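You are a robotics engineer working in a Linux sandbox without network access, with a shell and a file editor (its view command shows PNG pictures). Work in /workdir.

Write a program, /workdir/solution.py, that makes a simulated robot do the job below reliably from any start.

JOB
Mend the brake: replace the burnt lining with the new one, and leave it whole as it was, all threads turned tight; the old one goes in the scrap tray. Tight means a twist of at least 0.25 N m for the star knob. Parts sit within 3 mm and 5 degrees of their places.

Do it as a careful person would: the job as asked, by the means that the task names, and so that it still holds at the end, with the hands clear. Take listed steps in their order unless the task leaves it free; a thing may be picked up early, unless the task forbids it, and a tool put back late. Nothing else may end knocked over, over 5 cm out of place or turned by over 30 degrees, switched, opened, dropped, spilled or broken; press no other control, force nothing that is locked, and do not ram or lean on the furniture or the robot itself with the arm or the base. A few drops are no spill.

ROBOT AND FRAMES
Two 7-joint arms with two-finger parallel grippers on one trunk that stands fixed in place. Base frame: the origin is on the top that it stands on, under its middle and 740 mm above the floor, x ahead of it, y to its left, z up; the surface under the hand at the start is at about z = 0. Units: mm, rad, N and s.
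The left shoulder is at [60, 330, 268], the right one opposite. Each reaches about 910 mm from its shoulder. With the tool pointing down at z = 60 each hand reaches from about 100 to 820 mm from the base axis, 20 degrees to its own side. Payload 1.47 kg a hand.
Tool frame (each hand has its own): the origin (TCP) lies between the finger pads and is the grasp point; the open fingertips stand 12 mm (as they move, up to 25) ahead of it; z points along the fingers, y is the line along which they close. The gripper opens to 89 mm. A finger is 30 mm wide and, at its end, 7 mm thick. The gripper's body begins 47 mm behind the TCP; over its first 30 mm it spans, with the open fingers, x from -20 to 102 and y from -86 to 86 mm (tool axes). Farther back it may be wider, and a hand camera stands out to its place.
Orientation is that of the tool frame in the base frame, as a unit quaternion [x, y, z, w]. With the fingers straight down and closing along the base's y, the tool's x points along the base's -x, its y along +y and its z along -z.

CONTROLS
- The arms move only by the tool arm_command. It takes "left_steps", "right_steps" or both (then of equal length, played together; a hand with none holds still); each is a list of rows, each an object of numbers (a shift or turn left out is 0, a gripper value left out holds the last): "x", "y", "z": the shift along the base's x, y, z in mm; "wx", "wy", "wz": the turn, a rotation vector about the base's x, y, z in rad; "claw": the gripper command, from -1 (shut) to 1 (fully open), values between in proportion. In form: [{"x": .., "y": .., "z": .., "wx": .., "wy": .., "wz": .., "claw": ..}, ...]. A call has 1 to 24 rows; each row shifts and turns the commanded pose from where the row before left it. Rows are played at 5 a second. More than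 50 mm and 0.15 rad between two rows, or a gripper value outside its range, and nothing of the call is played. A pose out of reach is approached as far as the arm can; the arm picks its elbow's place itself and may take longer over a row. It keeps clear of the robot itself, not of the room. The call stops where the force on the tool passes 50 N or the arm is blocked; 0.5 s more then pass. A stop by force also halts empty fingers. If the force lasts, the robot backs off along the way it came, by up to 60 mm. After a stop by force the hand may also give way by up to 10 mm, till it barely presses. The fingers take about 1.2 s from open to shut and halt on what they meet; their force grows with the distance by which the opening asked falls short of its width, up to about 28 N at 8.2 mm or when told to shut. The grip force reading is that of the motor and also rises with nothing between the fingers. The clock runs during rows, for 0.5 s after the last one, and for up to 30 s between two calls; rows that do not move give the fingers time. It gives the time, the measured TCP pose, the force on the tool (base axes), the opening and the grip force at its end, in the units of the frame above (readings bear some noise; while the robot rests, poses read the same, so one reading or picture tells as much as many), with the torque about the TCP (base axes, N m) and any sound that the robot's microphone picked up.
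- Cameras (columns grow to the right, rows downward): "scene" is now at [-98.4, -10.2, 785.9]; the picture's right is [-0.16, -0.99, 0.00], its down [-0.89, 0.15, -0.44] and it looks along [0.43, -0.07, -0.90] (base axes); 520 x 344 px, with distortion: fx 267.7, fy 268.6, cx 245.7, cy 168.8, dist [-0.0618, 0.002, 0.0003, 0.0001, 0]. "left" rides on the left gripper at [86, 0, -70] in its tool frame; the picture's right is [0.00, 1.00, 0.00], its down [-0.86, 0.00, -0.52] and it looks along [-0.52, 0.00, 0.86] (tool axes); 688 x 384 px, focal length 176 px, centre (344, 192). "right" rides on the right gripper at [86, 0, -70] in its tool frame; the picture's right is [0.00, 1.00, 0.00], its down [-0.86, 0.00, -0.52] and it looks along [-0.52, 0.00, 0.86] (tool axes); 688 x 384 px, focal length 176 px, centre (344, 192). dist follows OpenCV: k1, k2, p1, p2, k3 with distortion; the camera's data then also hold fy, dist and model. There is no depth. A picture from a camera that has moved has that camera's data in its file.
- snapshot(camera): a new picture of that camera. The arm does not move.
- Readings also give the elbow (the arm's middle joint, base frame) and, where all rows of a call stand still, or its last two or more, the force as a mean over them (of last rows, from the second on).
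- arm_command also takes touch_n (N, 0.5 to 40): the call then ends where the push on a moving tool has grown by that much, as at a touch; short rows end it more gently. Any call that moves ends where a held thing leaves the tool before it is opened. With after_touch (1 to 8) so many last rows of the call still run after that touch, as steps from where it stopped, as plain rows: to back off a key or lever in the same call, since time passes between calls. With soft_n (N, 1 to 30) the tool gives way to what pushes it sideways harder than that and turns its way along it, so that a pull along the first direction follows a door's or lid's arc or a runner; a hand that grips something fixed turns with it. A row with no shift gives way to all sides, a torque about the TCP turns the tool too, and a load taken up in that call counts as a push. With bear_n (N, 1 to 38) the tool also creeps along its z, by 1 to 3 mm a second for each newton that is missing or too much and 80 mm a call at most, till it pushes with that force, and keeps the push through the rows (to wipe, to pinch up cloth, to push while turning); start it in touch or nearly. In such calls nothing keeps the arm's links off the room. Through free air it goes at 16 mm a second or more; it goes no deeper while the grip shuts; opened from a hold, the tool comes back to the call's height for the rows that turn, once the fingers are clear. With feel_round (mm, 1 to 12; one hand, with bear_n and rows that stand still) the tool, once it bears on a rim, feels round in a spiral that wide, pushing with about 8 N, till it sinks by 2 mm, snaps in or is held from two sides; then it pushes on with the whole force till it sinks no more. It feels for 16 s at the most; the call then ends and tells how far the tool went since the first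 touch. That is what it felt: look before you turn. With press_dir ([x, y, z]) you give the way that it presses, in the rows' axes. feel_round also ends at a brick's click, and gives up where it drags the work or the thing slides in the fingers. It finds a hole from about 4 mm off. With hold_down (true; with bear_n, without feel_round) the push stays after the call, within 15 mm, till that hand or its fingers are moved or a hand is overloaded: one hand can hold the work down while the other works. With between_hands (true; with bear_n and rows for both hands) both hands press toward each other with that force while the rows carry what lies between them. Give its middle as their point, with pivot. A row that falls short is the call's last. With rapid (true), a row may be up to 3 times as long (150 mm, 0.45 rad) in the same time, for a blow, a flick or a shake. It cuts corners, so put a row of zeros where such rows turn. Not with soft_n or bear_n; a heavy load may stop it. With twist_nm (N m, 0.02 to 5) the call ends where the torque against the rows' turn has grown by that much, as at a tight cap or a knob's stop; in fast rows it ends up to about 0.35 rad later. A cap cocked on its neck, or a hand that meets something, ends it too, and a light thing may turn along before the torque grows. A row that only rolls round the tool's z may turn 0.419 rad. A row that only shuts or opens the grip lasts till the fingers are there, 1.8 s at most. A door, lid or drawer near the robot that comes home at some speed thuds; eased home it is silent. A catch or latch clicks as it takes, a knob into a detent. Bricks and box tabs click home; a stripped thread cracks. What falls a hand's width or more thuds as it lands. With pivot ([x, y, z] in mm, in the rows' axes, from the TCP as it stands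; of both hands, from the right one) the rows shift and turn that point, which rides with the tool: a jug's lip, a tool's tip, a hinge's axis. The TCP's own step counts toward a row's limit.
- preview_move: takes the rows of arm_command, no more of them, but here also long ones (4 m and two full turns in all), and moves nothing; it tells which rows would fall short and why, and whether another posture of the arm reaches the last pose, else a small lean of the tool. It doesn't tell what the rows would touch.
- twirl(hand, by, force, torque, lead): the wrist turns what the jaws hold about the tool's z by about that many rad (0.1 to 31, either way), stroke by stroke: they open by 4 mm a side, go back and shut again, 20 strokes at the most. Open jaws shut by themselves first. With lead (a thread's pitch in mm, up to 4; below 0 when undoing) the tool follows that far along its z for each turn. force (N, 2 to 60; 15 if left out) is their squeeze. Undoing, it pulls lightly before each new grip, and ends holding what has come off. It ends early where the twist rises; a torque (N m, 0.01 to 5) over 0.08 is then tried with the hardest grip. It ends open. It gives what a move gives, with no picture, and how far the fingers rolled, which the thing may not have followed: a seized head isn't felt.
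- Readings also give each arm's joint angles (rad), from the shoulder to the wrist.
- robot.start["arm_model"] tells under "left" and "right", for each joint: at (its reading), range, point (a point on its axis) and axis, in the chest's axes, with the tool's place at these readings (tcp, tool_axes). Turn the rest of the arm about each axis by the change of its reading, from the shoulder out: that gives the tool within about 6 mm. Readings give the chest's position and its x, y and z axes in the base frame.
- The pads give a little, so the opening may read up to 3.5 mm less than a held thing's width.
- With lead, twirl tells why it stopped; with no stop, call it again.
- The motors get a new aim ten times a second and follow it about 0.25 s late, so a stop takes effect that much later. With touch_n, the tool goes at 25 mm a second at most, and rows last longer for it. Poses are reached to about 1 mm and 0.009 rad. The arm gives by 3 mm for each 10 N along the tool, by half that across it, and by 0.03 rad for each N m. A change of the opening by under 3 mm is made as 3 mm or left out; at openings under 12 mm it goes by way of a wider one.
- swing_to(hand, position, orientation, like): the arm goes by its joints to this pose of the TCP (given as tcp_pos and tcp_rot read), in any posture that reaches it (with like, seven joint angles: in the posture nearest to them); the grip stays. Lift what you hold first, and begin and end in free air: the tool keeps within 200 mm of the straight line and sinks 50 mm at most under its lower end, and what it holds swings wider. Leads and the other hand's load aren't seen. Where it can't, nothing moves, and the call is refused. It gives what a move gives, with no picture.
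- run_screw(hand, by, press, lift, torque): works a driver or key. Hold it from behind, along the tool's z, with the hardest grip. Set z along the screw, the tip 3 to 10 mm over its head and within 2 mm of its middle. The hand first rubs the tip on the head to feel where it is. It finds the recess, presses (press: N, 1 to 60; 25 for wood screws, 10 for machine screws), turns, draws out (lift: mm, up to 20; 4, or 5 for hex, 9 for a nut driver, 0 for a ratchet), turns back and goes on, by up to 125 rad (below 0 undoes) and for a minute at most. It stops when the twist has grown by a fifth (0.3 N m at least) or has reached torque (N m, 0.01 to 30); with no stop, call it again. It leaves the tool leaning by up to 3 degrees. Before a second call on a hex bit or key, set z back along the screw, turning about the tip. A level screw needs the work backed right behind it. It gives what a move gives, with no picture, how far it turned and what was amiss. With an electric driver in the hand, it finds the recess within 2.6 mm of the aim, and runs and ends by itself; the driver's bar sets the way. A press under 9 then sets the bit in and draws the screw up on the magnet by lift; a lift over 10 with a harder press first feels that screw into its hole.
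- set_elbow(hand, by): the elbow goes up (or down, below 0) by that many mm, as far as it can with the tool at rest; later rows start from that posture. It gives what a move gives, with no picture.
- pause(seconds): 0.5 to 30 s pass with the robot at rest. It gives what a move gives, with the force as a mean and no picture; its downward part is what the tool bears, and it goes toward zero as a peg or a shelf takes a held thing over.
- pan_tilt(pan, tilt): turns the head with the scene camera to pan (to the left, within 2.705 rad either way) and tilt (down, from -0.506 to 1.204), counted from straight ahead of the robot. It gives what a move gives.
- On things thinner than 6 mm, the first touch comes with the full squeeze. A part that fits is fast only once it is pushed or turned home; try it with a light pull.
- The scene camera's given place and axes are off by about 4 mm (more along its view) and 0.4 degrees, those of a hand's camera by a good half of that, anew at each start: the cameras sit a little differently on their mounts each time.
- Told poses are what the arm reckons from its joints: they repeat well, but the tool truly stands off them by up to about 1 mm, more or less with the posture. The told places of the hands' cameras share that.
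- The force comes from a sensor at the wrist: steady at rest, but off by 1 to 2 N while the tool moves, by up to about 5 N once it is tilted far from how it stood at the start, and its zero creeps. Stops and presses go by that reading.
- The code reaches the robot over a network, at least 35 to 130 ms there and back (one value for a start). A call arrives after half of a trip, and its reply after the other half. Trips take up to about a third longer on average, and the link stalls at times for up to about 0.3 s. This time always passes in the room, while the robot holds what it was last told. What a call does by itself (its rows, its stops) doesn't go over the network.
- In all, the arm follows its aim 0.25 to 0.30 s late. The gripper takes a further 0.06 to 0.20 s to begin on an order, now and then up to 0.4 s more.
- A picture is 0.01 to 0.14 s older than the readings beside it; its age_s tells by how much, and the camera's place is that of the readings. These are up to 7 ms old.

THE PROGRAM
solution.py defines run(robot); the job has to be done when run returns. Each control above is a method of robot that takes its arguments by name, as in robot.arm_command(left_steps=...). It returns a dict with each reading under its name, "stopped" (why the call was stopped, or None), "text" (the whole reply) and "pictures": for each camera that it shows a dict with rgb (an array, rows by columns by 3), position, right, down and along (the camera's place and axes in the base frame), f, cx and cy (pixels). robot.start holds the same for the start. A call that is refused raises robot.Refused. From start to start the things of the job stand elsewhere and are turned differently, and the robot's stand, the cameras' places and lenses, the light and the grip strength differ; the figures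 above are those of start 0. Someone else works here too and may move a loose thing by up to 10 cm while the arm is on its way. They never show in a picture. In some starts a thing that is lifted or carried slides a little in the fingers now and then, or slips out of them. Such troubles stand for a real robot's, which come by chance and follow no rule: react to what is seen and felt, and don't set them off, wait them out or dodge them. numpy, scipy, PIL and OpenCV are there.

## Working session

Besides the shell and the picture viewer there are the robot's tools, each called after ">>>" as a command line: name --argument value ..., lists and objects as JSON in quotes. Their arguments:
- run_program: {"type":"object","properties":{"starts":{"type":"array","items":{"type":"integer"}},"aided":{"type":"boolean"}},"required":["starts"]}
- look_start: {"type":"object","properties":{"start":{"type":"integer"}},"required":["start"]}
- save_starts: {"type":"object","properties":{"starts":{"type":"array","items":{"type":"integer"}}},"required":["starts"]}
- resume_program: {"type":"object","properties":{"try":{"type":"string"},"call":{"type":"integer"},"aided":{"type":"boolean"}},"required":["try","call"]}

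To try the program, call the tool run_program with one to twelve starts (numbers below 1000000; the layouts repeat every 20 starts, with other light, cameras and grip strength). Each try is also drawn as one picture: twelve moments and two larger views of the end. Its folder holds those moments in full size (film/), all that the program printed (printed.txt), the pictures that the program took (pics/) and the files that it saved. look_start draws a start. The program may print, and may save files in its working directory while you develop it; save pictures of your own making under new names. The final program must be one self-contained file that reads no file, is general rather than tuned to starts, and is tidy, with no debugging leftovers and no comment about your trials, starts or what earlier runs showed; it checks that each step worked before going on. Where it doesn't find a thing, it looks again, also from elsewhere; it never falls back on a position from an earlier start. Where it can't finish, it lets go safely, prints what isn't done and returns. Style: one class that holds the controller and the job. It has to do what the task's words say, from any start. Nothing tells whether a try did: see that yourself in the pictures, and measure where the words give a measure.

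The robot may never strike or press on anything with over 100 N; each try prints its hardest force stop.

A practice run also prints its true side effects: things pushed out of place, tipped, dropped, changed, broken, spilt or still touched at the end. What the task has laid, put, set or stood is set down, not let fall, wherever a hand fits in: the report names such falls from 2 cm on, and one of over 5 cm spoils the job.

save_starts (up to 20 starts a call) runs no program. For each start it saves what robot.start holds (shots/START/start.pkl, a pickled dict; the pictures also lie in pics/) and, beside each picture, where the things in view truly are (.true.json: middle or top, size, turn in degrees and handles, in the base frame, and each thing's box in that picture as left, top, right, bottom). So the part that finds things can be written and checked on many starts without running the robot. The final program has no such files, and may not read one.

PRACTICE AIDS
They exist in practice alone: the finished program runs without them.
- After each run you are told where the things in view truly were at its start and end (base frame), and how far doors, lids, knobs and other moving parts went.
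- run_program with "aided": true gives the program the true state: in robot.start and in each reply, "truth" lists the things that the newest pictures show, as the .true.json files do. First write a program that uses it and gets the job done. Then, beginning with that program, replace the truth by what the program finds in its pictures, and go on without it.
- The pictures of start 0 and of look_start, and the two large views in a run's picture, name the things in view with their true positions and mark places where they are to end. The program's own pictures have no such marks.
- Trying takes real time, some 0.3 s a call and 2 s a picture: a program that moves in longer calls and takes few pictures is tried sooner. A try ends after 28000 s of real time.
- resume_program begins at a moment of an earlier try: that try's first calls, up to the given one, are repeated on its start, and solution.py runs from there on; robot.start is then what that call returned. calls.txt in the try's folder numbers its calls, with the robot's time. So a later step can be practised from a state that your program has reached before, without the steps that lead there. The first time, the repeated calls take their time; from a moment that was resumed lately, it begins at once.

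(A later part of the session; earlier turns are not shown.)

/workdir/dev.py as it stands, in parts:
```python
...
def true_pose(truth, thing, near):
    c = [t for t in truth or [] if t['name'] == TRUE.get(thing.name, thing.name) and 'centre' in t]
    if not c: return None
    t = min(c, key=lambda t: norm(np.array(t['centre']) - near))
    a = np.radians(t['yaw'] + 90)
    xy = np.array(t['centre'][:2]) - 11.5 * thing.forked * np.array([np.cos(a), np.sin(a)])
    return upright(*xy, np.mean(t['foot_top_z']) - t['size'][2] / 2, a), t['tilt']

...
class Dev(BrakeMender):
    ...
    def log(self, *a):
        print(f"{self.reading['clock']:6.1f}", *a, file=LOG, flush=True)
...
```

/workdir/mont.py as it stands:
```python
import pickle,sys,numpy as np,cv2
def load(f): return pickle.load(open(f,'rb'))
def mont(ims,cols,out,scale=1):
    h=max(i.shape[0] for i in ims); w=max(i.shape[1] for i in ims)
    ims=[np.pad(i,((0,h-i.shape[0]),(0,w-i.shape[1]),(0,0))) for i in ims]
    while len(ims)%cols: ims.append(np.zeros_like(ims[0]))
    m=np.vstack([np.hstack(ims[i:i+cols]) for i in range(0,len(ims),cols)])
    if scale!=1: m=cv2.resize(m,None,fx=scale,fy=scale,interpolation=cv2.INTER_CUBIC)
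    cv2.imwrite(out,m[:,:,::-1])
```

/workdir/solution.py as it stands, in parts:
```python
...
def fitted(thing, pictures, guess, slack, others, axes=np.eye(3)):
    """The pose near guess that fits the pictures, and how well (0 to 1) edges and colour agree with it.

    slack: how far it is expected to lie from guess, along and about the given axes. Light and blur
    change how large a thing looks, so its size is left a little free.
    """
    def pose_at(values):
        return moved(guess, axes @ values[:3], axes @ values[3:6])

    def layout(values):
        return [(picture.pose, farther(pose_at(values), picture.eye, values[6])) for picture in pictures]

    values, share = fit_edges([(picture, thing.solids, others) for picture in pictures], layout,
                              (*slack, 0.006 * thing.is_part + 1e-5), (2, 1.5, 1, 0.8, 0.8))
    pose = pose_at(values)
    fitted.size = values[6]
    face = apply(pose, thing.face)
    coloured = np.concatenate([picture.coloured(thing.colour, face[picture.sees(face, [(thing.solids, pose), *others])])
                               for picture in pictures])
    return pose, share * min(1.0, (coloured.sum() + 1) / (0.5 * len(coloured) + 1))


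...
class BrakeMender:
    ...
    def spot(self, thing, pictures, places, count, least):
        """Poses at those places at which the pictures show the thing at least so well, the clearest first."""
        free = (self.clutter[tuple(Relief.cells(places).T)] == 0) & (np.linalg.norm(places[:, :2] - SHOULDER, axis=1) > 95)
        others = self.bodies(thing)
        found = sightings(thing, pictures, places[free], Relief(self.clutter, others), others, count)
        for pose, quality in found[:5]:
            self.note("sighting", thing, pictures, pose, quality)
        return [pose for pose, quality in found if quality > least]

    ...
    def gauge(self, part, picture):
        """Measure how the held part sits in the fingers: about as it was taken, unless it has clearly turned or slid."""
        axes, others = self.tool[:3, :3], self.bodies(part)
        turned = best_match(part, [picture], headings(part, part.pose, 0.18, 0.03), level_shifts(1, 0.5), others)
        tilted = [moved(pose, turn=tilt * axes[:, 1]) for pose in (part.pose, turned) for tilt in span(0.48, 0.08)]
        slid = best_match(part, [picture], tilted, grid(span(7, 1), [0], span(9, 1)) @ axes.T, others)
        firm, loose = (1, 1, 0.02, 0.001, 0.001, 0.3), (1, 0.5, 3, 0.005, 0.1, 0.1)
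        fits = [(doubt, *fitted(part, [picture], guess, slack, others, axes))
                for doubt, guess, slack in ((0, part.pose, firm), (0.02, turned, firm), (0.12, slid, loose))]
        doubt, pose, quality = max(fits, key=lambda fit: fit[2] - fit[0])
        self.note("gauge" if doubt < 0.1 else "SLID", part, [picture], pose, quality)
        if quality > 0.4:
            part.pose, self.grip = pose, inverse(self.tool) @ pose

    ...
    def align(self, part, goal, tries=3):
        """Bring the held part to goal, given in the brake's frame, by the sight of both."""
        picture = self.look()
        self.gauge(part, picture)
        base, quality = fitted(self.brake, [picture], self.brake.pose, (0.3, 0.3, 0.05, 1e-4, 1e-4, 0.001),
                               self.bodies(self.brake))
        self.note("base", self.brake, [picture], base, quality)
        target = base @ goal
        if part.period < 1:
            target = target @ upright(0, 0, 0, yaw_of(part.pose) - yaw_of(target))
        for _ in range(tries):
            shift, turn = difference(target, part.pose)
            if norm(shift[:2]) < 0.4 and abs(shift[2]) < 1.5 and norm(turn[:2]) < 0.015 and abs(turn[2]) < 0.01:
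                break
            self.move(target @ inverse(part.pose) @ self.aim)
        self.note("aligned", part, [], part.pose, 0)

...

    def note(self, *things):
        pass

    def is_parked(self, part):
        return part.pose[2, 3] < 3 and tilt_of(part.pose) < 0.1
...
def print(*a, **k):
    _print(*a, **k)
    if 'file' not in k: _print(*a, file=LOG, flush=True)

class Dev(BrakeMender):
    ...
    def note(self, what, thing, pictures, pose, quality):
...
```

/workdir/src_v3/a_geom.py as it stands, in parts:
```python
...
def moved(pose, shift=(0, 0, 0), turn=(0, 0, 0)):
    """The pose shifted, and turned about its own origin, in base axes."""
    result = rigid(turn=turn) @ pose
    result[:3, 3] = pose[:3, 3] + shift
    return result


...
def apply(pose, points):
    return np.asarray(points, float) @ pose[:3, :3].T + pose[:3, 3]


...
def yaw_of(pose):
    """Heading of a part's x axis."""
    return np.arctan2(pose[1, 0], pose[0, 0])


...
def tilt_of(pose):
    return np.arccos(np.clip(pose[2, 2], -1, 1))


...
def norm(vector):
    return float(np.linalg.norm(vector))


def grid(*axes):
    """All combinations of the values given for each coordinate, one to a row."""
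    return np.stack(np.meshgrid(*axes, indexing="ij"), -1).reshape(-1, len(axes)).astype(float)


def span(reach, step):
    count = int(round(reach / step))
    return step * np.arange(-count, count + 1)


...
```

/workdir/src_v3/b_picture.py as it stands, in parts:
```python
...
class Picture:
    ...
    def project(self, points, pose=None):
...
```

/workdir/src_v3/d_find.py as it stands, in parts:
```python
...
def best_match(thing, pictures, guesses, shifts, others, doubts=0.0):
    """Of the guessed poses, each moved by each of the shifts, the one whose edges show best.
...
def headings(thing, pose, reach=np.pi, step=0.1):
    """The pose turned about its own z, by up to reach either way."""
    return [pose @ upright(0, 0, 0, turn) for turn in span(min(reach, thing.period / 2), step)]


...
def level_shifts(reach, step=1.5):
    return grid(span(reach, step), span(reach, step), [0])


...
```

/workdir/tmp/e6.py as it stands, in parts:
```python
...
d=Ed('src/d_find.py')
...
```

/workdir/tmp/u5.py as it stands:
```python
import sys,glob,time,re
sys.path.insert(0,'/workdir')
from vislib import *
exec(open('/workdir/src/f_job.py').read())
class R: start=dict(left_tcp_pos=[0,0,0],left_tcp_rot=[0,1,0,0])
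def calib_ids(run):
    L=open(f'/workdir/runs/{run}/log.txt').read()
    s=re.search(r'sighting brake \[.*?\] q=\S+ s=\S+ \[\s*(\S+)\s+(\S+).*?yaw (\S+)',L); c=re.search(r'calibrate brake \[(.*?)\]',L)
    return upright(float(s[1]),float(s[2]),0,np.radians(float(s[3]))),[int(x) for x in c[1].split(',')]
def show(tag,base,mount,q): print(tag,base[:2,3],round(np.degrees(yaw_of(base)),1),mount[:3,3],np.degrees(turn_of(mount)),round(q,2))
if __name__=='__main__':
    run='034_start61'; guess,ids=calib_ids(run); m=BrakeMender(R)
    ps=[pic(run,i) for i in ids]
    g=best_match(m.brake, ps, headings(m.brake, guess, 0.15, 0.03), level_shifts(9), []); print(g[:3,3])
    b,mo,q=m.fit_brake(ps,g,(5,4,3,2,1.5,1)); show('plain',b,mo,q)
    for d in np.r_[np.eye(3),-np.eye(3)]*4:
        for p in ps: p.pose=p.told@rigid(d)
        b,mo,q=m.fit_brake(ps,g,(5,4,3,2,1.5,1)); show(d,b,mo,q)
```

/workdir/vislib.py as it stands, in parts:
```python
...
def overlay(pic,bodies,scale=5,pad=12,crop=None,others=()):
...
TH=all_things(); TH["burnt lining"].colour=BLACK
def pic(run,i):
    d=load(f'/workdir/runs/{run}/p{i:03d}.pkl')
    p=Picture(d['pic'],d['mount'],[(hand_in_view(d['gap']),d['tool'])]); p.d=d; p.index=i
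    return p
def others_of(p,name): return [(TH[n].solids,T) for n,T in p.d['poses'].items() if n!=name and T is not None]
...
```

```bash
cd /workdir && cat dev.py; cat tmp/u10.py; cat show.sh; cat ed.py
```

```text
# ================================================================ development only
import pickle, traceback, time
np.set_printoptions(suppress=True, precision=2, linewidth=200)
TRUE = {"upper lining": "lining", "lower lining": "lining", "new lining": "lining"}

def true_pose(truth, thing, near):
    c = [t for t in truth or [] if t['name'] == TRUE.get(thing.name, thing.name) and 'centre' in t]
    if not c: return None
    t = min(c, key=lambda t: norm(np.array(t['centre']) - near))
    a = np.radians(t['yaw'] + 90)
    xy = np.array(t['centre'][:2]) - 11.5 * thing.forked * np.array([np.cos(a), np.sin(a)])
    return upright(*xy, np.mean(t['foot_top_z']) - t['size'][2] / 2, a), t['tilt']

LOG = open('log.txt', 'w')
_print = print
def print(*a, **k):
    _print(*a, **k)
    if 'file' not in k: _print(*a, file=LOG, flush=True)

class Dev(BrakeMender):
    count = 0
    truth = None
    SAVE = True
    def look(self):
        reply = self.robot.snapshot(camera="left")
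        self.truth = reply.get('truth')
        p = Picture(reply["pictures"]["left"], self.mount, [(hand_in_view(self.gap), self.tool)])
        Dev.count += 1
        p.index = Dev.count
        if self.SAVE:
            pickle.dump(dict(pic=reply["pictures"]["left"], truth=self.truth, mount=self.mount, gap=self.gap, tool=self.tool,
                             held=self.held and self.held.name, grip=self.grip, clock=self.reading['clock'], poses={t.name: t.pose for t in self.things}), open(f'p{Dev.count:03d}.pkl', 'wb'))
        return p
    def log(self, *a):
        print(f"{self.reading['clock']:6.1f}", *a, file=LOG, flush=True)
    def note(self, what, thing, pictures, pose, quality):
        if what == 'sighting' and quality < 0.35: return
        text = f"  {what} {thing.name} {[p.index for p in pictures]} q={quality:.2f} s={100 * getattr(fitted, 'size', 0):.1f}"
        if pose is not None:
            text += f" {np.round(pose[:3, 3], 1)} yaw {np.degrees(yaw_of(pose)):.1f} tilt {np.degrees(tilt_of(pose)):.1f}"
            t = true_pose(self.truth if pictures else self.reading.get('truth'), thing, pose[:3, 3])
            if t: text += f" | err {np.round(pose[:3, 3] - t[0][:3, 3], 1)} {np.degrees(wrap(yaw_of(pose) - yaw_of(t[0]), thing.period or 1e-9)):.1f} tilt {t[1]}"
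        if not pictures and pose is not None:
            text += f" F {self.reading['left_wrist_force']} T {self.reading['left_wrist_torque']}"
        self.log(text)
    def play(self, poses, gap=None, **options):
        stopped = super().play(poses, gap, **options)
        if stopped: self.log('    stop:', stopped[11:18] + stopped[30:60], self.tool[:3, 3], 'F', self.reading['left_wrist_force'], 'T', self.reading['left_wrist_torque'])
        if 'sound' in self.reading['text']: self.log('    SOUND', [l for l in self.reading['text'].split('\n') if 'sound' in l])
        return stopped
    def choose(self, options, part):
        tool = super().choose(options, part)
        yaw, lean = yaw_and_lean(tool)
        self.log(f"  choose {part.name} {tool[:3, 3]} yaw {np.degrees(yaw):.0f} lean {np.degrees(norm(lean)):.0f} wrist {wrist_angle(tool):.2f} j {np.round(self.reading['left_joint angles'][:3], 1)}")
        return tool

def traced(name):
    def method(self, *a, **k):
        self.log(name.upper(), *[x.name for x in a if isinstance(x, Thing)])
        return getattr(BrakeMender, name)(self, *a, **k)
    return method
for name in ('search', 'find_on_stud', 'take', 'park', 'scrap', 'thread_on', 'screw_on', 'unwind', 'take_stock'):
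    if hasattr(BrakeMender, name): setattr(Dev, name, traced(name))

def run(robot):
    d = Dev(robot); t0 = time.process_time()
    try:
        d.mend()
    except Exception:
        print(traceback.format_exc())
    cv2.imwrite('clutter.png', (Relief(d.clutter, d.bodies()).widened[0] * 2).clip(0, 255).astype(np.uint8)[::-1, ::-1])
    print('mount', d.mount[:3, 3], np.degrees(turn_of(d.mount)), 'pictures', Dev.count, 'cpu', round(time.process_time() - t0))
exec(open('/workdir/tmp/u5.py').read().split("if __name__")[0])
def case(a):
    run,name,i,tag=a
    p=pic(run,i); part=TH[name]; T=p.d['poses'][name]; others=others_of(p,name); axes=p.d['tool'][:3,:3]
    tp=true_pose(p.d['truth'],part,T[:3,3])
    turned = best_match(part, [p], headings(part, T, 0.18, 0.03), level_shifts(1, 0.5), others)
    tl = [moved(pose, turn=tilt * axes[:, 1]) for pose in (T, turned) for tilt in span(0.48, 0.08)]
    slid = best_match(part, [p], tl, grid(span(7, 1), [0], span(9, 1)) @ axes.T, others)
    firm, loose = (1, 1, 0.02, 0.001, 0.001, 0.3), (1, 0.5, 3, 0.005, 0.1, 0.1)
    s=f"{run[:3]}_{run[9:]} {name[:6]} {i} prior err {((T[:3,3]-tp[0][:3,3])@axes).round(1)} tt{tp[1]}"
    for g,sl in ((T,firm),(slid,loose)):
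        P,q=fitted(part,[p],g,sl,others,axes); s+=f" | {q:.2f} {((P[:3,3]-tp[0][:3,3])@axes).round(1)} t{np.degrees(tilt_of(P)):.0f}"
    return s
C=[]
for f in sorted(glob.glob('/workdir/runs/028_*/log.txt')+glob.glob('/workdir/runs/03[46]_*/log.txt')):
    L=open(f).read()
    for tag,n,i in re.findall(r'(SLID) (.*?) \[(\d+)\]',L): C.append((f.split('/')[-2],n,int(i),tag))
if __name__=='__main__':
    from multiprocessing import Pool
    with Pool(2) as P:
        for x in P.imap(case,C): print(x,flush=True)
#!/bin/bash
grep -v "choose\|stop: row" runs/$1*/log.txt | sed 's/ *\] q=0.00 s=[-0-9.]*//; s/  */ /g; s/ tilt 0$//; s/ yaw//; s/ tilt 0.0//' | cut -c1-150
class Ed:
    def __init__(s,f): s.f=f; s.s=open(f).read()
    def rep(s,a,b,n=1):
        assert a in s.s, a
        s.s=s.s.replace(a,b) if n==0 else s.s.replace(a,b,n); return s
    def fn(s,name,new,indent='    '):
        import re
        m=re.search(r'^(%s@\w+\n)?%sdef %s\(' % (indent,indent,name), s.s, re.M); assert m,name
        body=s.s.index('def '+name,m.start())
        e=re.search(r'\n\n+(?=%s(def |@|# -----)|\S)' % indent, s.s[body:])
        end=body+e.start() if e else len(s.s.rstrip('\n'))
        s.s=s.s[:m.start()]+new.strip('\n')+s.s[end:]; return s
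    def save(s): open(s.f,'w').write(s.s)
```

```bash
cd /workdir && cat > final.py <<'EOF'
import re, glob, ast
s = ''.join(open(f).read() for f in sorted(glob.glob('/workdir/src/[a-z]_*.py')))
s = s.replace('''        for pose, quality in found[:5]:
            self.note("sighting", thing, pictures, pose, quality)
''', '')
s = s.replace('''    def note(self, *things):
        pass

''', '')
s = re.sub(r'^ *self\.note\(.*\n', '', s, flags=re.M)
s = s.replace('    fitted.size = values[6]\n', '')
s = s.replace('base, quality = fitted(self.brake', 'base, _ = fitted(self.brake')
s = s.replace('doubt, pose, quality = max(fits', '_, pose, quality = max(fits')
assert 'note' not in s
ast.parse(s)
open('/workdir/solution.py', 'w').write(s)
print(len(s.splitlines()), 'lines')
for i, l in enumerate(s.splitlines(), 1):
    if len(l) > 120: print(i, len(l), l.strip()[:60])
EOF
python3 final.py; head -c 600 src/a_geom.py; python3 -m pyflakes solution.py 2>&1 | head; cat tmp/u5.py
```

```text
1498 lines
170 123 rows += [np.r_[corner, z, unit(across + 3 * front), unit(acr
450 124 Solid(box(-7.67, 7.67, -7.67, 7.67), 40, SHAFT_TOP), Solid(c
495 126 return np.interp(gap, [0, 16, 28, 38, 46, 52, 56, 64, 75, 89
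502 122 solids += [Solid(box(-17, 17, *sorted([side * (gap / 2 + 0.3
722 124 clear = [margin for margin, heights in zip(self.MARGINS, sel
965 133 guess = best_match(part, pictures, seats, grid([0], [0], np.
994 128 return [(camera, farther(base @ seats[i], camera[:3, 3], val
997 126 layout, [3, 3, 3, 0.006, 0.006, 0.006, 3, 3, 0.05, 0.05] + [
1040 121 side = apply(part.pose, np.c_[circle(part.width / 2), np.ful
1050 123 free = (self.clutter[tuple(Relief.cells(places).T)] == 0) & 
1064 130 return bool(pictures) and self.confirm(part, pictures, caugh
1088 125 clear = [picture for picture in pictures if thing is part or
1116 121 """Measure how the held part sits in the fingers: about as i
1179 134 tool = moved(expected, shift * [1, 1, 0], turn * UP * (part.
1249 127 attitude[2, 3] = -min(apply(attitude, part.rim)[:, 2].min(),
1250 132 options += [(cost + 0.2 * abs(turn) + 8 * abs(tilt), self.ho
1453 121 *((f"put on the {part.name}", part, self.thread_on, self.is_
from functools import cached_property

import cv2
import numpy as np
from scipy import ndimage
from scipy.spatial import cKDTree
from scipy.spatial.transform import Rotation

UP = np.array([0.0, 0.0, 1.0])


# ---------------------------------------------------------------- poses (4 x 4, mm and rad)

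def rigid(shift=(0, 0, 0), turn=(0, 0, 0)):
    pose = np.eye(4)
    pose[:3, :3] = cv2.Rodrigues(np.array(turn, float))[0]
    pose[:3, 3] = shift
    return pose


def upright(x, y, z=0.0, yaw=0.0):
    return rigid((x, y, z), (0, 0, yaw))


def pointing_down(x, y, z, yaw=0.0, pitch=0.0):
    ""
python3.13: No module named pyflakes
import sys,glob,time,re
sys.path.insert(0,'/workdir')
from vislib import *
exec(open('/workdir/src/f_job.py').read())
class R: start=dict(left_tcp_pos=[0,0,0],left_tcp_rot=[0,1,0,0])
def calib_ids(run):
    L=open(f'/workdir/runs/{run}/log.txt').read()
    s=re.search(r'sighting brake \[.*?\] q=\S+ s=\S+ \[\s*(\S+)\s+(\S+).*?yaw (\S+)',L); c=re.search(r'calibrate brake \[(.*?)\]',L)
    return upright(float(s[1]),float(s[2]),0,np.radians(float(s[3]))),[int(x) for x in c[1].split(',')]
def show(tag,base,mount,q): print(tag,base[:2,3],round(np.degrees(yaw_of(base)),1),mount[:3,3],np.degrees(turn_of(mount)),round(q,2))
if __name__=='__main__':
    run='034_start61'; guess,ids=calib_ids(run); m=BrakeMender(R)
    ps=[pic(run,i) for i in ids]
    g=best_match(m.brake, ps, headings(m.brake, guess, 0.15, 0.03), level_shifts(9), []); print(g[:3,3])
    b,mo,q=m.fit_brake(ps,g,(5,4,3,2,1.5,1)); show('plain',b,mo,q)
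    for d in np.r_[np.eye(3),-np.eye(3)]*4:
        for p in ps: p.pose=p.told@rigid(d)
        b,mo,q=m.fit_brake(ps,g,(5,4,3,2,1.5,1)); show(d,b,mo,q)
```

```bash
cd /workdir && cat vislib.py | head -60; ls runs | sed 's/_start.*//' | sort | uniq -c | tail -20; df -h /workdir | tail -1; grep -h "gauge star\|SLID star" runs/03[46]_*/log.txt | cut -c1-150 | head -70
```

```text
import glob,pickle
_src=''.join(open(f).read() for f in sorted(glob.glob('/workdir/src/[a-e]_*.py')))
exec(_src)
from mont import mont,load
np.set_printoptions(suppress=True,precision=2,linewidth=160)
def overlay(pic,bodies,scale=5,pad=12,crop=None,others=()):
    px=[pic.outline(s,T,[b for b in bodies if b[0] is not s or b[1] is not T]+list(others)) for s,T in bodies]
    allp=np.concatenate([p[1] for p in px])
    if crop is None:
        if not len(allp): return np.zeros((10,10,3),np.uint8)
        a=np.maximum(allp.min(0)-pad,0).astype(int); b=(allp.max(0)+pad).astype(int)
    else: a,b=np.array(crop[0]),np.array(crop[1])
    im=np.clip(pic.rgb[a[1]:b[1],a[0]:b[0]]*min(2.0,110/np.median(pic.rgb)),0,255).astype(np.uint8)
    im=cv2.resize(im,None,fx=scale,fy=scale,interpolation=cv2.INTER_CUBIC)
    for p in px:
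        for q,w in zip(p[1],p[3]):
            c=((q-a+0.5)*scale-0.5)
            cv2.circle(im,tuple(np.rint(c*16).astype(int)),12,(0,255,0) if w>0.35 else (255,0,255),-1,cv2.LINE_AA,4)
    return im[::-1,::-1]
import os,re
_TRUE={"upper lining": "lining", "new lining": "lining"}
def true_pose(truth, thing, near):
    c = [t for t in truth or [] if t['name'] == _TRUE.get(thing.name, thing.name) and 'centre' in t]
    if not c: return None
    t = min(c, key=lambda t: norm(np.array(t['centre']) - near))
    a = np.radians(t['yaw'] + 90)
    xy = np.array(t['centre'][:2]) - 11.5 * thing.forked * np.array([np.cos(a), np.sin(a)])
    return upright(*xy, np.mean(t['foot_top_z']) - t['size'][2] / 2, a), t['tilt']
def all_things():
    return {t.name:t for t in [brake_base(),scrap_tray(),star_knob(),spring_plate(),brake_disc(),lining("upper lining", 64), lining("burnt lining", 40),lining("new lining", 40)]}
TH=all_things(); TH["burnt lining"].colour=BLACK
def pic(run,i):
    d=load(f'/workdir/runs/{run}/p{i:03d}.pkl')
    p=Picture(d['pic'],d['mount'],[(hand_in_view(d['gap']),d['tool'])]); p.d=d; p.index=i
    return p
def others_of(p,name): return [(TH[n].solids,T) for n,T in p.d['poses'].items() if n!=name and T is not None]
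def crop(p,point,half=60,scale=4,gain=None):
    c=p.project(np.asarray(point,float)).astype(int); a=np.maximum(c-half,0)
    im=np.clip(p.rgb[a[1]:a[1]+2*half,a[0]:a[0]+2*half]*(gain or min(2.0,110/np.median(p.rgb))),0,255).astype(np.uint8)
    return cv2.resize(im,None,fx=scale,fy=scale,interpolation=cv2.INTER_CUBIC)[::-1,::-1],(a,a+2*half)
      1 017
      1 018
      1 019
      1 020
      1 021
      1 022
      1 023
      4 024
     12 025
      1 026
     10 027
     10 028
      2 029
      4 030
      4 031
      4 032
      4 033
     10 034
      5 035
     12 036
/dev/vda        252G  7.0G   75G   9% /
 205.0   gauge star knob [14] q=0.74 s=-0.0 [310.9 230.9  45. ] yaw -105.5 tilt 0.2 | err [-1.1 -0.1  0. ] -0.5 tilt 0
 557.3   gauge star knob [61] q=0.78 s=-0.0 [309.2  99.8 130.7] yaw 4.0 tilt 0.1 | err [-0.8 -1.2 -0.3] -0.0 tilt 0
 222.3   gauge star knob [14] q=0.74 s=-0.0 [328.8 284.6  45. ] yaw -102.2 tilt 0.3 | err [0.8 1.6 0.5] 0.8 tilt 1
 566.3   gauge star knob [57] q=0.78 s=-0.1 [259.9 150.9 131. ] yaw 33.6 tilt 0.1 | err [-0.1  2.9  0.5] -0.4 tilt 1
 200.6   gauge star knob [14] q=0.78 s=-0.1 [323.5 230.6  45.8] yaw -102.9 tilt 0.1 | err [-0.5 -0.4 -0.2] 0.1 tilt 0
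 470.1   gauge star knob [52] q=0.77 s=-0.1 [258.3  99.3 131.1] yaw -3.1 tilt 0.1 | err [-0.7 -0.7 -0.4] -0.1 tilt 1
 203.7   gauge star knob [14] q=0.55 s=-0.1 [330.3 184.4  45.5] yaw -106.1 tilt 0.1 | err [-0.7  2.4  2.5] -1.1 tilt 4
 472.3   gauge star knob [49] q=0.82 s=-0.1 [308.2  50.7 130.8] yaw 11.9 tilt 0.1 | err [-0.8  0.7 -0.2] -0.1 tilt 0
 214.2   gauge star knob [14] q=0.70 s=-0.0 [312.6 231.2  44.4] yaw -106.6 tilt 0.3 | err [ 0.6 -0.8 -0.1] 0.4 tilt 0
 202.8   gauge star knob [14] q=0.84 s=-0.0 [258.2 133.8  45.3] yaw -103.0 tilt 0.3 | err [0.2 0.8 0.3] 0.0 tilt 0
 442.9   gauge star knob [46] q=0.90 s=0.0 [259.4  -0.3 131.1] yaw 10.4 tilt 0.3 | err [ 0.4 -0.3  0.1] 1.4 tilt 0
 206.0   gauge star knob [14] q=0.67 s=-0.0 [308.4 180.6  45.3] yaw -104.7 tilt 0.3 | err [-0.6 -0.4 -0.2] 0.3 tilt 0
 512.6   gauge star knob [53] q=0.67 s=-0.1 [308.8  49.6 131.1] yaw 4.4 tilt 0.1 | err [-0.2 -0.4  0.1] 0.4 tilt 1
 201.6   gauge star knob [14] q=0.80 s=-0.2 [305.7 185.5  44.8] yaw -111.0 tilt 0.1 | err [0.7 0.5 0.3] -0.0 tilt 0
 452.4   gauge star knob [48] q=0.81 s=-0.0 [310.7  51.9 131.2] yaw 5.0 tilt 0.2 | err [-0.3 -0.1  0.2] -0.0 tilt 0
 212.6   SLID star knob [14] q=0.89 s=-0.0 [306.7 -33.1  42.9] yaw -123.9 tilt 5.3 | err [-0.3 -1.1 -0.1] -0.9 tilt 5
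 537.6   gauge star knob [56] q=0.75 s=-0.1 [309.  101.  131.7] yaw 19.0 tilt 0.1 | err [-0.  -0.   0.7] -0.0 tilt 0
 186.1   gauge star knob [14] q=0.86 s=-0.0 [309.1 -82.9  44.8] yaw -123.6 tilt 0.2 | err [-0.9  0.1 -0.2] 0.4 tilt 0
 438.9   gauge star knob [46] q=0.82 s=-0.1 [307.7  48.6 131.3] yaw 12.9 tilt 0.2 | err [-0.3 -0.4 -0.2] -0.1 tilt 0
 208.4   gauge star knob [14] q=0.73 s=-0.1 [312.7 231.9  44.8] yaw -104.4 tilt 0.1 | err [ 0.7 -0.1  0.3] 0.6 tilt 0
 485.3   gauge star knob [49] q=0.77 s=-0.0 [310.3  96.2 130.8] yaw 4.2 tilt 0.3 | err [ 0.3 -0.8 -0.7] 0.2 tilt 0
 190.2   SLID star knob [14] q=0.75 s=-0.2 [441.5  60.3  44.4] yaw -103.4 tilt 8.4 | err [-0.5 -1.7 -0.6] 0.6 tilt 7
 434.1   gauge star knob [48] q=0.83 s=-0.1 [311.7  51.8 131.4] yaw 12.9 tilt 0.0 | err [ 0.7  0.8 -0.1] -0.1 tilt 0
 189.1   gauge star knob [14] q=0.78 s=-0.1 [194.2  49.3  45.2] yaw -133.5 tilt 0.1 | err [ 0.2 -0.7  0.2] 0.5 tilt 0
 474.4   gauge star knob [51] q=0.76 s=-0.0 [309.   48.8 131. ] yaw 20.8 tilt 0.0 | err [-0.  -1.2  0. ] 0.8 tilt 0
 197.5   gauge star knob [14] q=0.88 s=0.1 [284.1 182.5  45.6] yaw -101.9 tilt 0.1 | err [-0.9  0.5  0.1] -0.9 tilt 1
 523.2   gauge star knob [56] q=0.84 s=-0.1 [258.2  51.3 130.8] yaw 6.4 tilt 0.3 | err [-0.8  0.3 -0.2] -0.6 tilt 0
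 197.9   gauge star knob [14] q=0.77 s=-0.1 [195.2  49.3  45.4] yaw -132.6 tilt 0.2 | err [ 0.2 -0.7  0.4] 0.4 tilt 0
 517.6   gauge star knob [56] q=0.79 s=-0.1 [310.9  48.4 131.4] yaw 20.6 tilt 0.2 | err [-0.1 -0.6 -0.1] -0.4 tilt 1
 193.5   gauge star knob [14] q=0.74 s=-0.1 [310.8 183.2  45.9] yaw -111.2 tilt 0.3 | err [0.8 0.2 0.9] -0.2 tilt 0
 463.8   gauge star knob [49] q=0.79 s=-0.1 [311.3  48.3 130.9] yaw 5.4 tilt 0.2 | err [ 0.3  0.3 -0.1] 0.4 tilt 0
 191.6   gauge star knob [14] q=0.79 s=-0.1 [311.  182.4  45.4] yaw -111.5 tilt 0.2 | err [ 0.  -0.6  0.4] 0.5 tilt 0
 430.2   gauge star knob [46] q=0.78 s=-0.0 [310.   49.4 131.2] yaw 4.9 tilt 0.1 | err [ 0.  -0.6 -0.3] -0.1 tilt 1
 205.4   SLID star knob [14] q=0.88 s=-0.2 [305.4 -83.6  39.2] yaw -135.1 tilt 0.4 | err [-0.6 -1.6 -1.8] -0.1 tilt 1
 488.4   gauge star knob [50] q=0.79 s=-0.0 [309.8  49.8 131.4] yaw 13.3 tilt 0.1 | err [-0.2 -0.2 -0.1] 0.3 tilt 1
 196.1   gauge star knob [14] q=0.76 s=-0.0 [310.4 180.9  45.2] yaw -111.5 tilt 0.3 | err [ 0.4 -1.1  0.2] -0.5 tilt 0
 572.0   SLID star knob [68] q=0.78 s=-0.1 [308.8  45.  129.4] yaw 12.9 tilt 0.8 | err [-0.2 -3.  -1.6] -0.1 tilt 0
 196.9   gauge star knob [14] q=0.67 s=0.0 [326.  281.4  45. ] yaw -104.8 tilt 0.2 | err [ 0.  -0.6 -0. ] -0.8 tilt 0
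 489.1   gauge star knob [50] q=0.77 s=-0.1 [311.5 149.1 131.8] yaw -5.3 tilt 0.1 | err [ 0.5  0.1 -0.2] -0.3 tilt 0
 198.2   gauge star knob [14] q=0.61 s=0.0 [325.4 283.3  45. ] yaw -100.7 tilt 0.2 | err [0.4 1.3 0.5] 0.3 tilt 2
 459.9   gauge star knob [48] q=0.74 s=0.0 [310.8 150.5 131.6] yaw 3.3 tilt 0.1 | err [ 0.8 -0.5  0.1] -0.7 tilt 0
```

```bash
cd /workdir && cat > tmp/v1.py <<'EOF'
exec(open('/workdir/tmp/u5.py').read().split("if __name__")[0])
ims=[]
for run,i in (('036_start77',68),('036_start76',14)):
    p=pic(run,i); part=TH['star knob']; T=p.d['poses']['star knob']; others=others_of(p,'star knob'); axes=p.d['tool'][:3,:3]
    tp=true_pose(p.d['truth'],part,T[:3,3])
    print(run, 'prior', T[:3,3], 'true', tp[0][:3,3], tp[1], 'gap', p.d['gap'], 'tool', p.d['tool'][:3,3], np.degrees(yaw_of(T)), np.degrees(yaw_of(tp[0])))
    c=p.project(apply(T,[0,0,18])).astype(int)
    for P in (T,tp[0]):
        ims.append(overlay(p,[(part.solids,P)],scale=4,crop=(c-60,c+60),others=others))
cv2.imwrite('/workdir/tmp/v1.png',np.vstack([np.hstack(ims[:2]),np.hstack(ims[2:])])[...,::-1])
EOF
python3 tmp/v1.py; ./show.sh 036_start77 | tail -32
```

```text
036_start77 prior [308.85  49.74 131.3 ] true [309.  48. 131.] 0 gap 45.9 tool [309.   49.4 166.5] 12.019517393333219 13.0
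036_start76 prior [305.97 -81.45  44.8 ] true [306. -82.  41.] 1 gap 45.2 tool [306.2 -82.   78.1] -126.91068318722948 -135.0
 517.3 sighting spring plate [60, 61] q=0.37 s=0.0 [426.3 107.9 24.4] 57.5 tilt 93.0 | err [ 16.3 -12.1 24.4] 0.0
 529.3 sighting spring plate [62, 63] q=0.61 s=0.1 [409.4 118.9 0. ] -0.3 | err [-0.6 -1.1 0. ] 0.0
 529.3 sighting spring plate [62, 63] q=0.57 s=0.1 [409.6 117. 2.4] -3.8 tilt 4.4 | err [-0.4 -3. 2.4] -0.0
 529.3 confirm spring plate [62, 63] q=0.62 s=-0.2 [409.5 118.9 0. ] -0.5 | err [-0.5 -1.1 0. ] 0.0
 529.3 TAKE spring plate
 535.8 confirm spring plate [64] q=0.67 s=-0.1 [409. 119.5 0. ] -0.5 | err [-1. -0.5 0. ] -0.0
 543.1 THREAD_ON spring plate
 546.0 gauge spring plate [65] q=0.67 s=-0.2 [309.2 48.1 131.8] -15.3 tilt 0.2 | err [-1.8 -0.9 -0.2] -0.0
 546.0 base brake [65] q=0.60 s=-0.0 [309.9 49. -0. ] -0.1
 548.0 aligned spring plate [ [309.9 49.4 122.4] -15.3 tilt 0.2 | err [-1.1 -0.6 -0.6] -0.0 tilt 0 F [-0.4, -0.4, -1.4] T [0.06, -0.03, 0.0]
 554.4 down spring plate [ [309.6 48.9 74.7] -15.3 tilt 0.2 | err [-1.4 -0.1 -0.3] -0.0 tilt 0 F [-1.1, -0.1, 0.4] T [0.08, -0.08, 0.0]
 556.8 confirm spring plate [66] q=0.63 s=-0.2 [310.1 48.4 75. ] -14.9 | err [-0.9 -0.6 0. ] -0.0
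 556.8 TAKE star knob
 559.7 confirm star knob [67] q=0.86 s=0.2 [311. 181.4 -0. ] -102.0 | err [ 1. -1.6 -0. ] -1.0
 566.9 SCREW_ON star knob
 572.0 SLID star knob [68] q=0.78 s=-0.1 [308.8 45. 129.4] 12.9 tilt 0.8 | err [-0.2 -3. -1.6] -0.1
 572.0 base brake [68] q=0.59 s=-0.0 [309.7 49.2 0. ] -0.1
 573.4 aligned star knob [ [309.7 49.2 122.8] 12.8 tilt 0.3 | err [-0.3 -2.8 -1.7] -0.2 tilt 1 F [-0.7, -0.8, 0.0] T [0.13, -0.09, -0.01]
 576.1 on stud star knob [ [309.8 48.5 115.4] 12.8 tilt 0.3 | err [-0.2 -2.5 -1.6] 0.8 tilt 3 F [-0.3, -1.5, -0.2] T [0.12, -0.02, 0.0]
 583.7 stroke 113.9 star knob [ [311. 50.4 114.4] 116.4 tilt 0.4 | err [ 1. 0.4 -2.1] 0.4 tilt 3 F [0.4, 2.8, -0.3] T [0.2, -0.02, -0.01]
 595.2 stroke 112.9 star knob [ [310.2 50.6 112.9] -140.9 tilt 0.3 | err [ 0.2 0.6 -1.1] -0.9 tilt 0 F [-3.0, 4.6, 4.7] T [0.07, -0.09, 0.03]
 607.6 stroke 111.8 star knob [ [310.2 50.6 111.5] -38.1 tilt 0.2 | err [ 0.2 0.6 -1.5] -1.1 tilt 0 F [-1.0, 1.5, 1.5] T [0.11, -0.03, -0.01]
 620.8 stroke 110.7 star knob [ [310.2 50.6 111. ] 64.9 tilt 0.3 | err [ 0.2 0.6 -1. ] -0.1 tilt 0 F [-2.6, 5.1, 5.0] T [0.03, -0.05, 0.03]
 634.5 stroke 109.7 star knob [ [310.1 50.6 109.4] 167.9 tilt 0.4 | err [ 0.1 0.6 -1.6] -1.1 tilt 0 F [-3.4, 4.4, 5.1] T [0.12, -0.07, 0.03]
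 645.4 stroke 108.6 star knob [ [310.2 50.7 108.6] -89.1 tilt 0.2 | err [ 0.2 0.7 -1.4] -1.1 tilt 0 F [-4.2, 5.0, 5.3] T [0.11, -0.06, 0.02]
 657.4 stroke 107.5 star knob [ [310.2 50.6 107.7] 14.2 tilt 0.3 | err [ 0.2 0.6 -1.3] -0.8 tilt 0 F [-2.8, 4.6, 2.6] T [0.01, -0.02, 0.04]
 670.6 stroke 106.4 star knob [ [310.4 50.4 106.5] 117.0 tilt 0.3 | err [ 0.4 0.4 -1.5] -1.0 tilt 0 F [-1.6, 1.5, 1.4] T [0.12, -0.02, 0.03]
 681.6 stroke 105.7 star knob [ [308.9 50.8 106.3] -53.6 tilt 0.1 | err [-1.1 0.8 -0.7] -0.6 tilt 0 F [-1.5, 0.6, 0.8] T [0.12, 0.0, -0.12]
 697.4 twists [0.0, 0.0, 0.11, 0.14, 0.09, 0.12, 0.13, 0.22, 0.22, 0.31, 0.28, 0.32, 0.43, 0.45] star knob [
 699.6 confirm star knob [69] q=0.92 s=0.2 [310. 49.2 107. ] -77.7 | err [-0. -0.8 -0. ] 0.3
The brake is mended.
mount [ 2.19 0.74 -4.18] [0.23 0.05 0.06] pictures 69 cpu 86
```

View /workdir/tmp/v1.png

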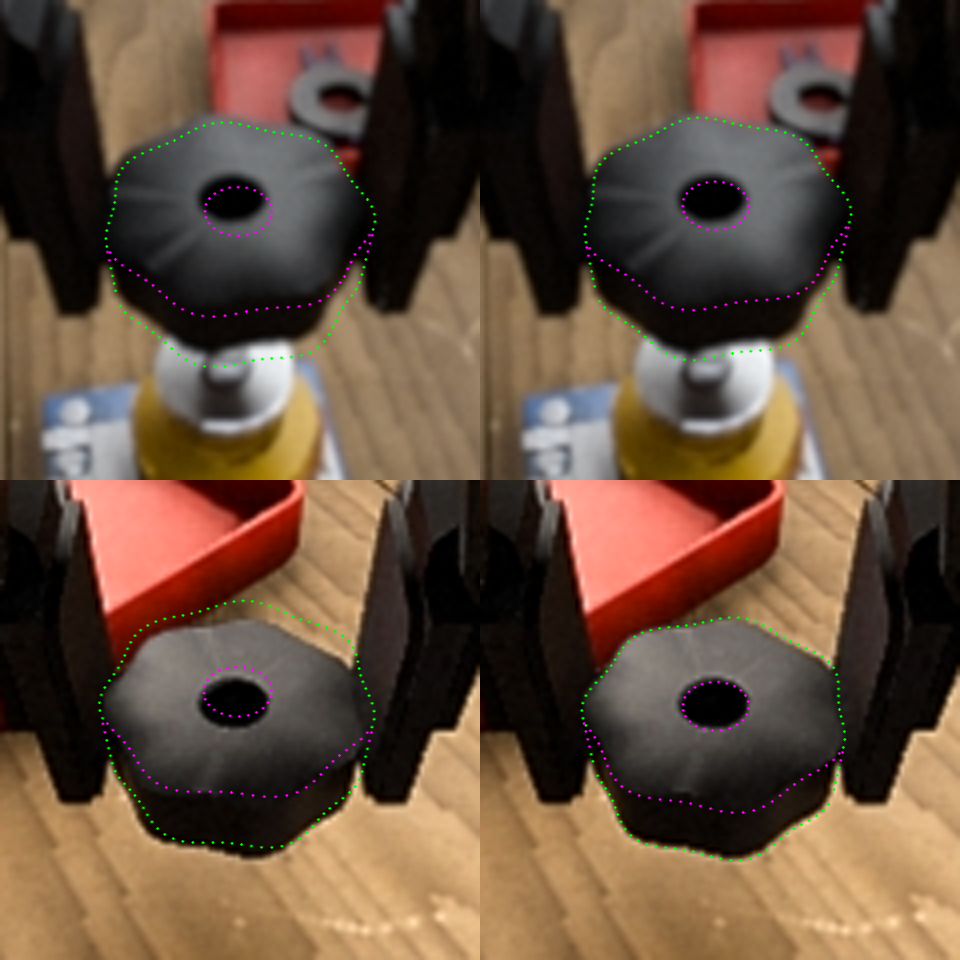

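```bash
cd /workdir && cat > tmp/v2.py <<'EOF'
exec(open('/workdir/tmp/u5.py').read().split("if __name__")[0])
def case(a):
    run,name,i,tag=a
    p=pic(run,i); part=TH[name]; T=p.d['poses'][name]; others=others_of(p,name); axes=p.d['tool'][:3,:3]
    tp=true_pose(p.d['truth'],part,T[:3,3])
    if tp is None: return None
    firm, loose = (1, 1, 0.02, 0.001, 0.001, 0.3), (1, 0.5, 3, 0.005, 0.1, 0.1)
    out=[]
    f0=fitted(part,[p],T,firm,others,axes)
    for shifts in (level_shifts(1,0.5), grid(span(3,0.5),span(1,0.5),[0])@axes.T*[1,1,0]):
        turned = best_match(part, [p], headings(part, T, 0.18, 0.03), shifts, others)
        tl = [moved(pose, turn=tilt * axes[:, 1]) for pose in (T, turned) for tilt in span(0.48, 0.08)]
        slid = best_match(part, [p], tl, grid(span(7, 1), [0], span(9, 1)) @ axes.T, others)
        fits=[(0,*f0),(0.02,*fitted(part,[p],turned,firm,others,axes)),(0.12,*fitted(part,[p],slid,loose,others,axes))]
        out.append([(d,q,(P[:3,3]-tp[0][:3,3])@axes,np.degrees(tilt_of(P))) for d,P,q in fits])
    return a,(T[:3,3]-tp[0][:3,3])@axes,tp[1],out
C=[]
for f in sorted(glob.glob('/workdir/runs/02[78]_*/log.txt')+glob.glob('/workdir/runs/03[46]_*/log.txt')):
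    if '034_start61' in f: continue
    L=open(f).read()
    for tag,n,i in re.findall(r'(SLID|gauge) (.*?) \[(\d+)\]',L):
        if n in TH: C.append((f.split('/')[-2],n,int(i),tag))
if __name__=='__main__':
    from multiprocessing import Pool
    print(len(C))
    with Pool(2) as P: R_=[r for r in P.imap(case,C) if r]
    pickle.dump(R_,open('/workdir/tmp/v2.pkl','wb'))
EOF
time python3 tmp/v2.py; cat > tmp/v3.py <<'EOF'
import pickle, numpy as np
np.set_printoptions(suppress=True,precision=1,linewidth=160)
R=pickle.load(open('/workdir/tmp/v2.pkl','rb'))
for a,prior,tt,out in R:
    b=[max(o,key=lambda f:f[1]-f[0]) for o in out]
    if np.linalg.norm(b[0][2]-b[1][2])>0.5 or np.linalg.norm(b[1][2][:2])>2:
        print(a[0][:3],a[0][9:],a[1][:6],a[2],'prior',prior,'tt',tt,*[f"| {f[0]} q{f[1]:.2f} {f[2]} t{f[3]:.0f}" for f in b])
for k in (0,1):
    e=np.array([max(out[k],key=lambda f:f[1]-f[0])[2] for a,_,_,out in R]); print(k,np.sqrt((e**2).mean(0)).round(2).tolist(),np.abs(e).max(0))
EOF
python3 tmp/v3.py
```

```text
578
027 12 upper  20 prior [ 2.2  0.2 -0.8] tt 0 | 0 q0.75 [ 2.1  0.  -0.8] t0 | 0 q0.75 [ 2.1  0.  -0.8] t0
027 12 burnt  27 prior [ 2.4  1.  -0.7] tt 3 | 0 q0.67 [ 2.1  0.7 -0.7] t1 | 0.02 q0.70 [ 2.1  0.5 -0.7] t0
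027 14 new li 32 prior [ 1.4 -0.5 -1.2] tt 0 | 0 q0.72 [ 0.6  0.7 -1.2] t0 | 0.02 q0.76 [ 0.1  0.9 -0.5] t0
027 17 spring 17 prior [ 0.3  2.2 -0.2] tt 0 | 0 q0.87 [ 0.5  2.7 -0.2] t0 | 0 q0.87 [ 0.5  2.7 -0.2] t0
027 17 brake  23 prior [-2.2  1.1 -0.3] tt 0 | 0 q0.96 [-2.1  0.  -0.3] t0 | 0 q0.96 [-2.1  0.  -0.3] t0
027 17 new li 34 prior [ 2.1 -0.9  0.2] tt 0 | 0 q0.77 [ 1.8 -1.   0.2] t0 | 0 q0.77 [ 1.8 -1.   0.2] t0
027 17 brake  37 prior [-2.7  1.6  0.1] tt 0 | 0 q0.87 [-2.2  1.4  0.1] t0 | 0 q0.87 [-2.2  1.4  0.1] t0
027 17 brake  38 prior [-1.7  1.2 -0.1] tt 0 | 0 q0.86 [-2.   1.6 -0.1] t0 | 0 q0.86 [-2.   1.6 -0.1] t0
027 17 upper  41 prior [-1.3  0.9  0.3] tt 0 | 0 q0.80 [-1.6  1.5  0.3] t0 | 0 q0.80 [-1.6  1.5  0.3] t0
027 17 upper  42 prior [-1.9  2.   0.1] tt 0 | 0 q0.80 [-2.3  1.4  0.1] t0 | 0 q0.80 [-2.3  1.4  0.1] t0
027 17 spring 45 prior [ 0.7  1.1 -0.1] tt 0 | 0 q0.77 [ 0.9  2.2 -0.1] t0 | 0.02 q0.79 [ 0.9  2.2 -0.1] t0
027 17 star k 48 prior [-1.5 -0.4  0.9] tt 0 | 0 q0.80 [-1.5 -1.7  0.9] t0 | 0 q0.80 [-1.5 -1.7  0.9] t0
027 18 new li 37 prior [-1.8  0.1  3.7] tt 15 | 0.12 q0.70 [-3.7  0.2  4.5] t17 | 0.12 q0.70 [-3.7  0.2  4.5] t17
027 18 new li 37 prior [-1.8  0.1  3.7] tt 15 | 0.12 q0.70 [-3.7  0.2  4.5] t17 | 0.12 q0.70 [-3.7  0.2  4.5] t17
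027 5 star k 14 prior [ 1.2  0.3 -1.1] tt 3 | 0 q0.68 [ 2.1 -0.2 -1.1] t0 | 0 q0.68 [ 2.1 -0.2 -1.1] t0
027 8 upper  20 prior [-0.3  0.7 -0.4] tt 0 | 0.12 q0.74 [-1.7  1.2  1.5] t1 | 0.02 q0.63 [ 0.9  1.3 -0.4] t0
028 10 brake  23 prior [-1.2 -0.5  0.6] tt 0 | 0 q0.92 [-2.1  1.1  0.6] t0 | 0 q0.92 [-2.1  1.1  0.6] t0
028 47 burnt  27 prior [1.  0.2 0.5] tt 0 | 0 q0.79 [ 2.  -0.2  0.5] t0 | 0 q0.79 [ 2.  -0.2  0.5] t0
028 56 star k 14 prior [ 0.4  0.9 -3.7] tt 7 | 0.02 q0.26 [ 0.9 -0.8 -3.7] t0 | 0.12 q0.79 [-3.3  0.2  1.2] t12
028 56 burnt  27 prior [ 1.3  0.6 -0.3] tt 2 | 0 q0.81 [-0.3 -0.2 -0.3] t1 | 0.02 q0.86 [ 0.3 -0.3 -1. ] t0
034 60 upper  52 prior [-1.9  0.9  0.2] tt 0 | 0 q0.72 [-1.7  1.1  0.2] t0 | 0 q0.72 [-1.7  1.1  0.2] t0
034 60 spring 58 prior [-1.2  0.8  0.6] tt 1 | 0.12 q0.79 [-0.7  1.3 -0.2] t1 | 0.12 q0.77 [-0.2  1.3 -0.5] t1
034 62 spring 17 prior [-1.3  0.   0.5] tt 0 | 0 q0.81 [-2.6  0.8  0.5] t0 | 0 q0.81 [-2.6  0.8  0.5] t0
034 62 upper  23 prior [-1.1  2.   0.4] tt 0 | 0 q0.84 [-1.   2.6  0.4] t0 | 0 q0.84 [-1.   2.6  0.4] t0
034 62 burnt  30 prior [-1.1 -0.4  0.2] tt 1 | 0.02 q0.80 [-2.9 -1.1 -0.4] t0 | 0.02 q0.79 [-2.9 -1.1 -0.5] t0
034 62 new li 33 prior [-2.  -2.8 -0.1] tt 0 | 0.02 q0.76 [-1.1 -2.4  0.3] t0 | 0.02 q0.76 [-1.1 -2.4  0.2] t0
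034 62 new li 38 prior [ 0.4 -1.3  2.3] tt 13 | 0.12 q0.80 [ 1.3 -1.5  2.4] t13 | 0.12 q0.68 [-1.1 -1.3  4.6] t11
034 62 brake  41 prior [1.9 0.9 0.2] tt 1 | 0 q0.78 [1.  1.9 0.2] t0 | 0 q0.78 [1.  1.9 0.2] t0
034 62 brake  42 prior [0.5 2.2 0.6] tt 1 | 0 q0.74 [0.3 2.  0.6] t0 | 0 q0.74 [0.3 2.  0.6] t0
034 62 brake  43 prior [1.1 1.9 0.3] tt 0 | 0 q0.75 [1.2 1.8 0.3] t0 | 0 q0.75 [1.2 1.8 0.3] t0
034 62 brake  44 prior [0.3 2.4 0.2] tt 0 | 0 q0.76 [0.1 2.6 0.2] t0 | 0 q0.76 [0.1 2.6 0.2] t0
034 62 brake  45 prior [0.1 2.5 0.6] tt 2 | 0.12 q0.84 [-0.6  2.5  1.5] t0 | 0.12 q0.84 [-0.6  2.5  1.5] t0
034 62 upper  51 prior [-0.  -1.7  0.5] tt 0 | 0 q0.81 [ 0.4 -2.2  0.5] t0 | 0 q0.81 [ 0.4 -2.2  0.5] t0
034 62 star k 57 prior [ 2.5 -0.6 -0.5] tt 1 | 0 q0.78 [ 2.9 -0.3 -0.5] t0 | 0 q0.78 [ 2.9 -0.3 -0.5] t0
034 64 star k 14 prior [ 0.4  0.3 -2.5] tt 4 | 0.02 q0.55 [ 2.2 -1.1 -2.5] t0 | 0.12 q0.76 [-1.1 -0.8  0.8] t3
034 68 burnt  29 prior [ 0.4 -0.7  0.6] tt 0 | 0.02 q0.80 [-0.8 -0.8  0.1] t1 | 0 q0.77 [-1.2 -0.7  0.6] t1
036 61 burnt  27 prior [-0.8 -0.5  0.3] tt 0 | 0.02 q0.70 [ 0.1 -0.8 -0.2] t0 | 0 q0.68 [-0.4 -0.7  0.3] t0
036 65 new li 30 prior [ 0.8 -0.1 -2.3] tt 0 | 0.02 q0.66 [ 2.1 -0.  -2.8] t0 | 0.02 q0.65 [ 2.2 -0.  -2.9] t0
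036 70 star k 14 prior [-0.1  1.  -0.4] tt 7 | 0.12 q0.75 [-1.8 -0.3  0.7] t8 | 0.12 q0.76 [-1.3 -0.2  0.4] t8
036 74 burnt  27 prior [-0.1  0.2  0.2] tt 2 | 0.12 q0.77 [-0.5  0.7  1.1] t3 | 0.12 q0.62 [-2.1  0.8  3. ] t2
036 76 star k 14 prior [ 0.4 -0.3 -3.8] tt 1 | 0.12 q0.88 [-1.7  0.3  1.8] t0 | 0.12 q0.90 [-1.3  0.3  1.4] t0
036 77 spring 65 prior [-1.7  0.2  0.2] tt 0 | 0 q0.67 [-1.5  1.4  0.2] t0 | 0 q0.67 [-1.5  1.4  0.2] t0
036 77 star k 68 prior [ 1.7 -0.4 -0.3] tt 0 | 0.12 q0.78 [-3.   0.3  1.6] t1 | 0.02 q0.73 [-1.3  0.6 -0.3] t0
0 [0.89, 0.72, 0.82] [ 3.7  2.7 13.1]
1 [0.89, 0.72, 0.82] [ 3.7  2.7 13.1]
real	2m48.809s
user	5m27.749s
sys	0m6.803s
```

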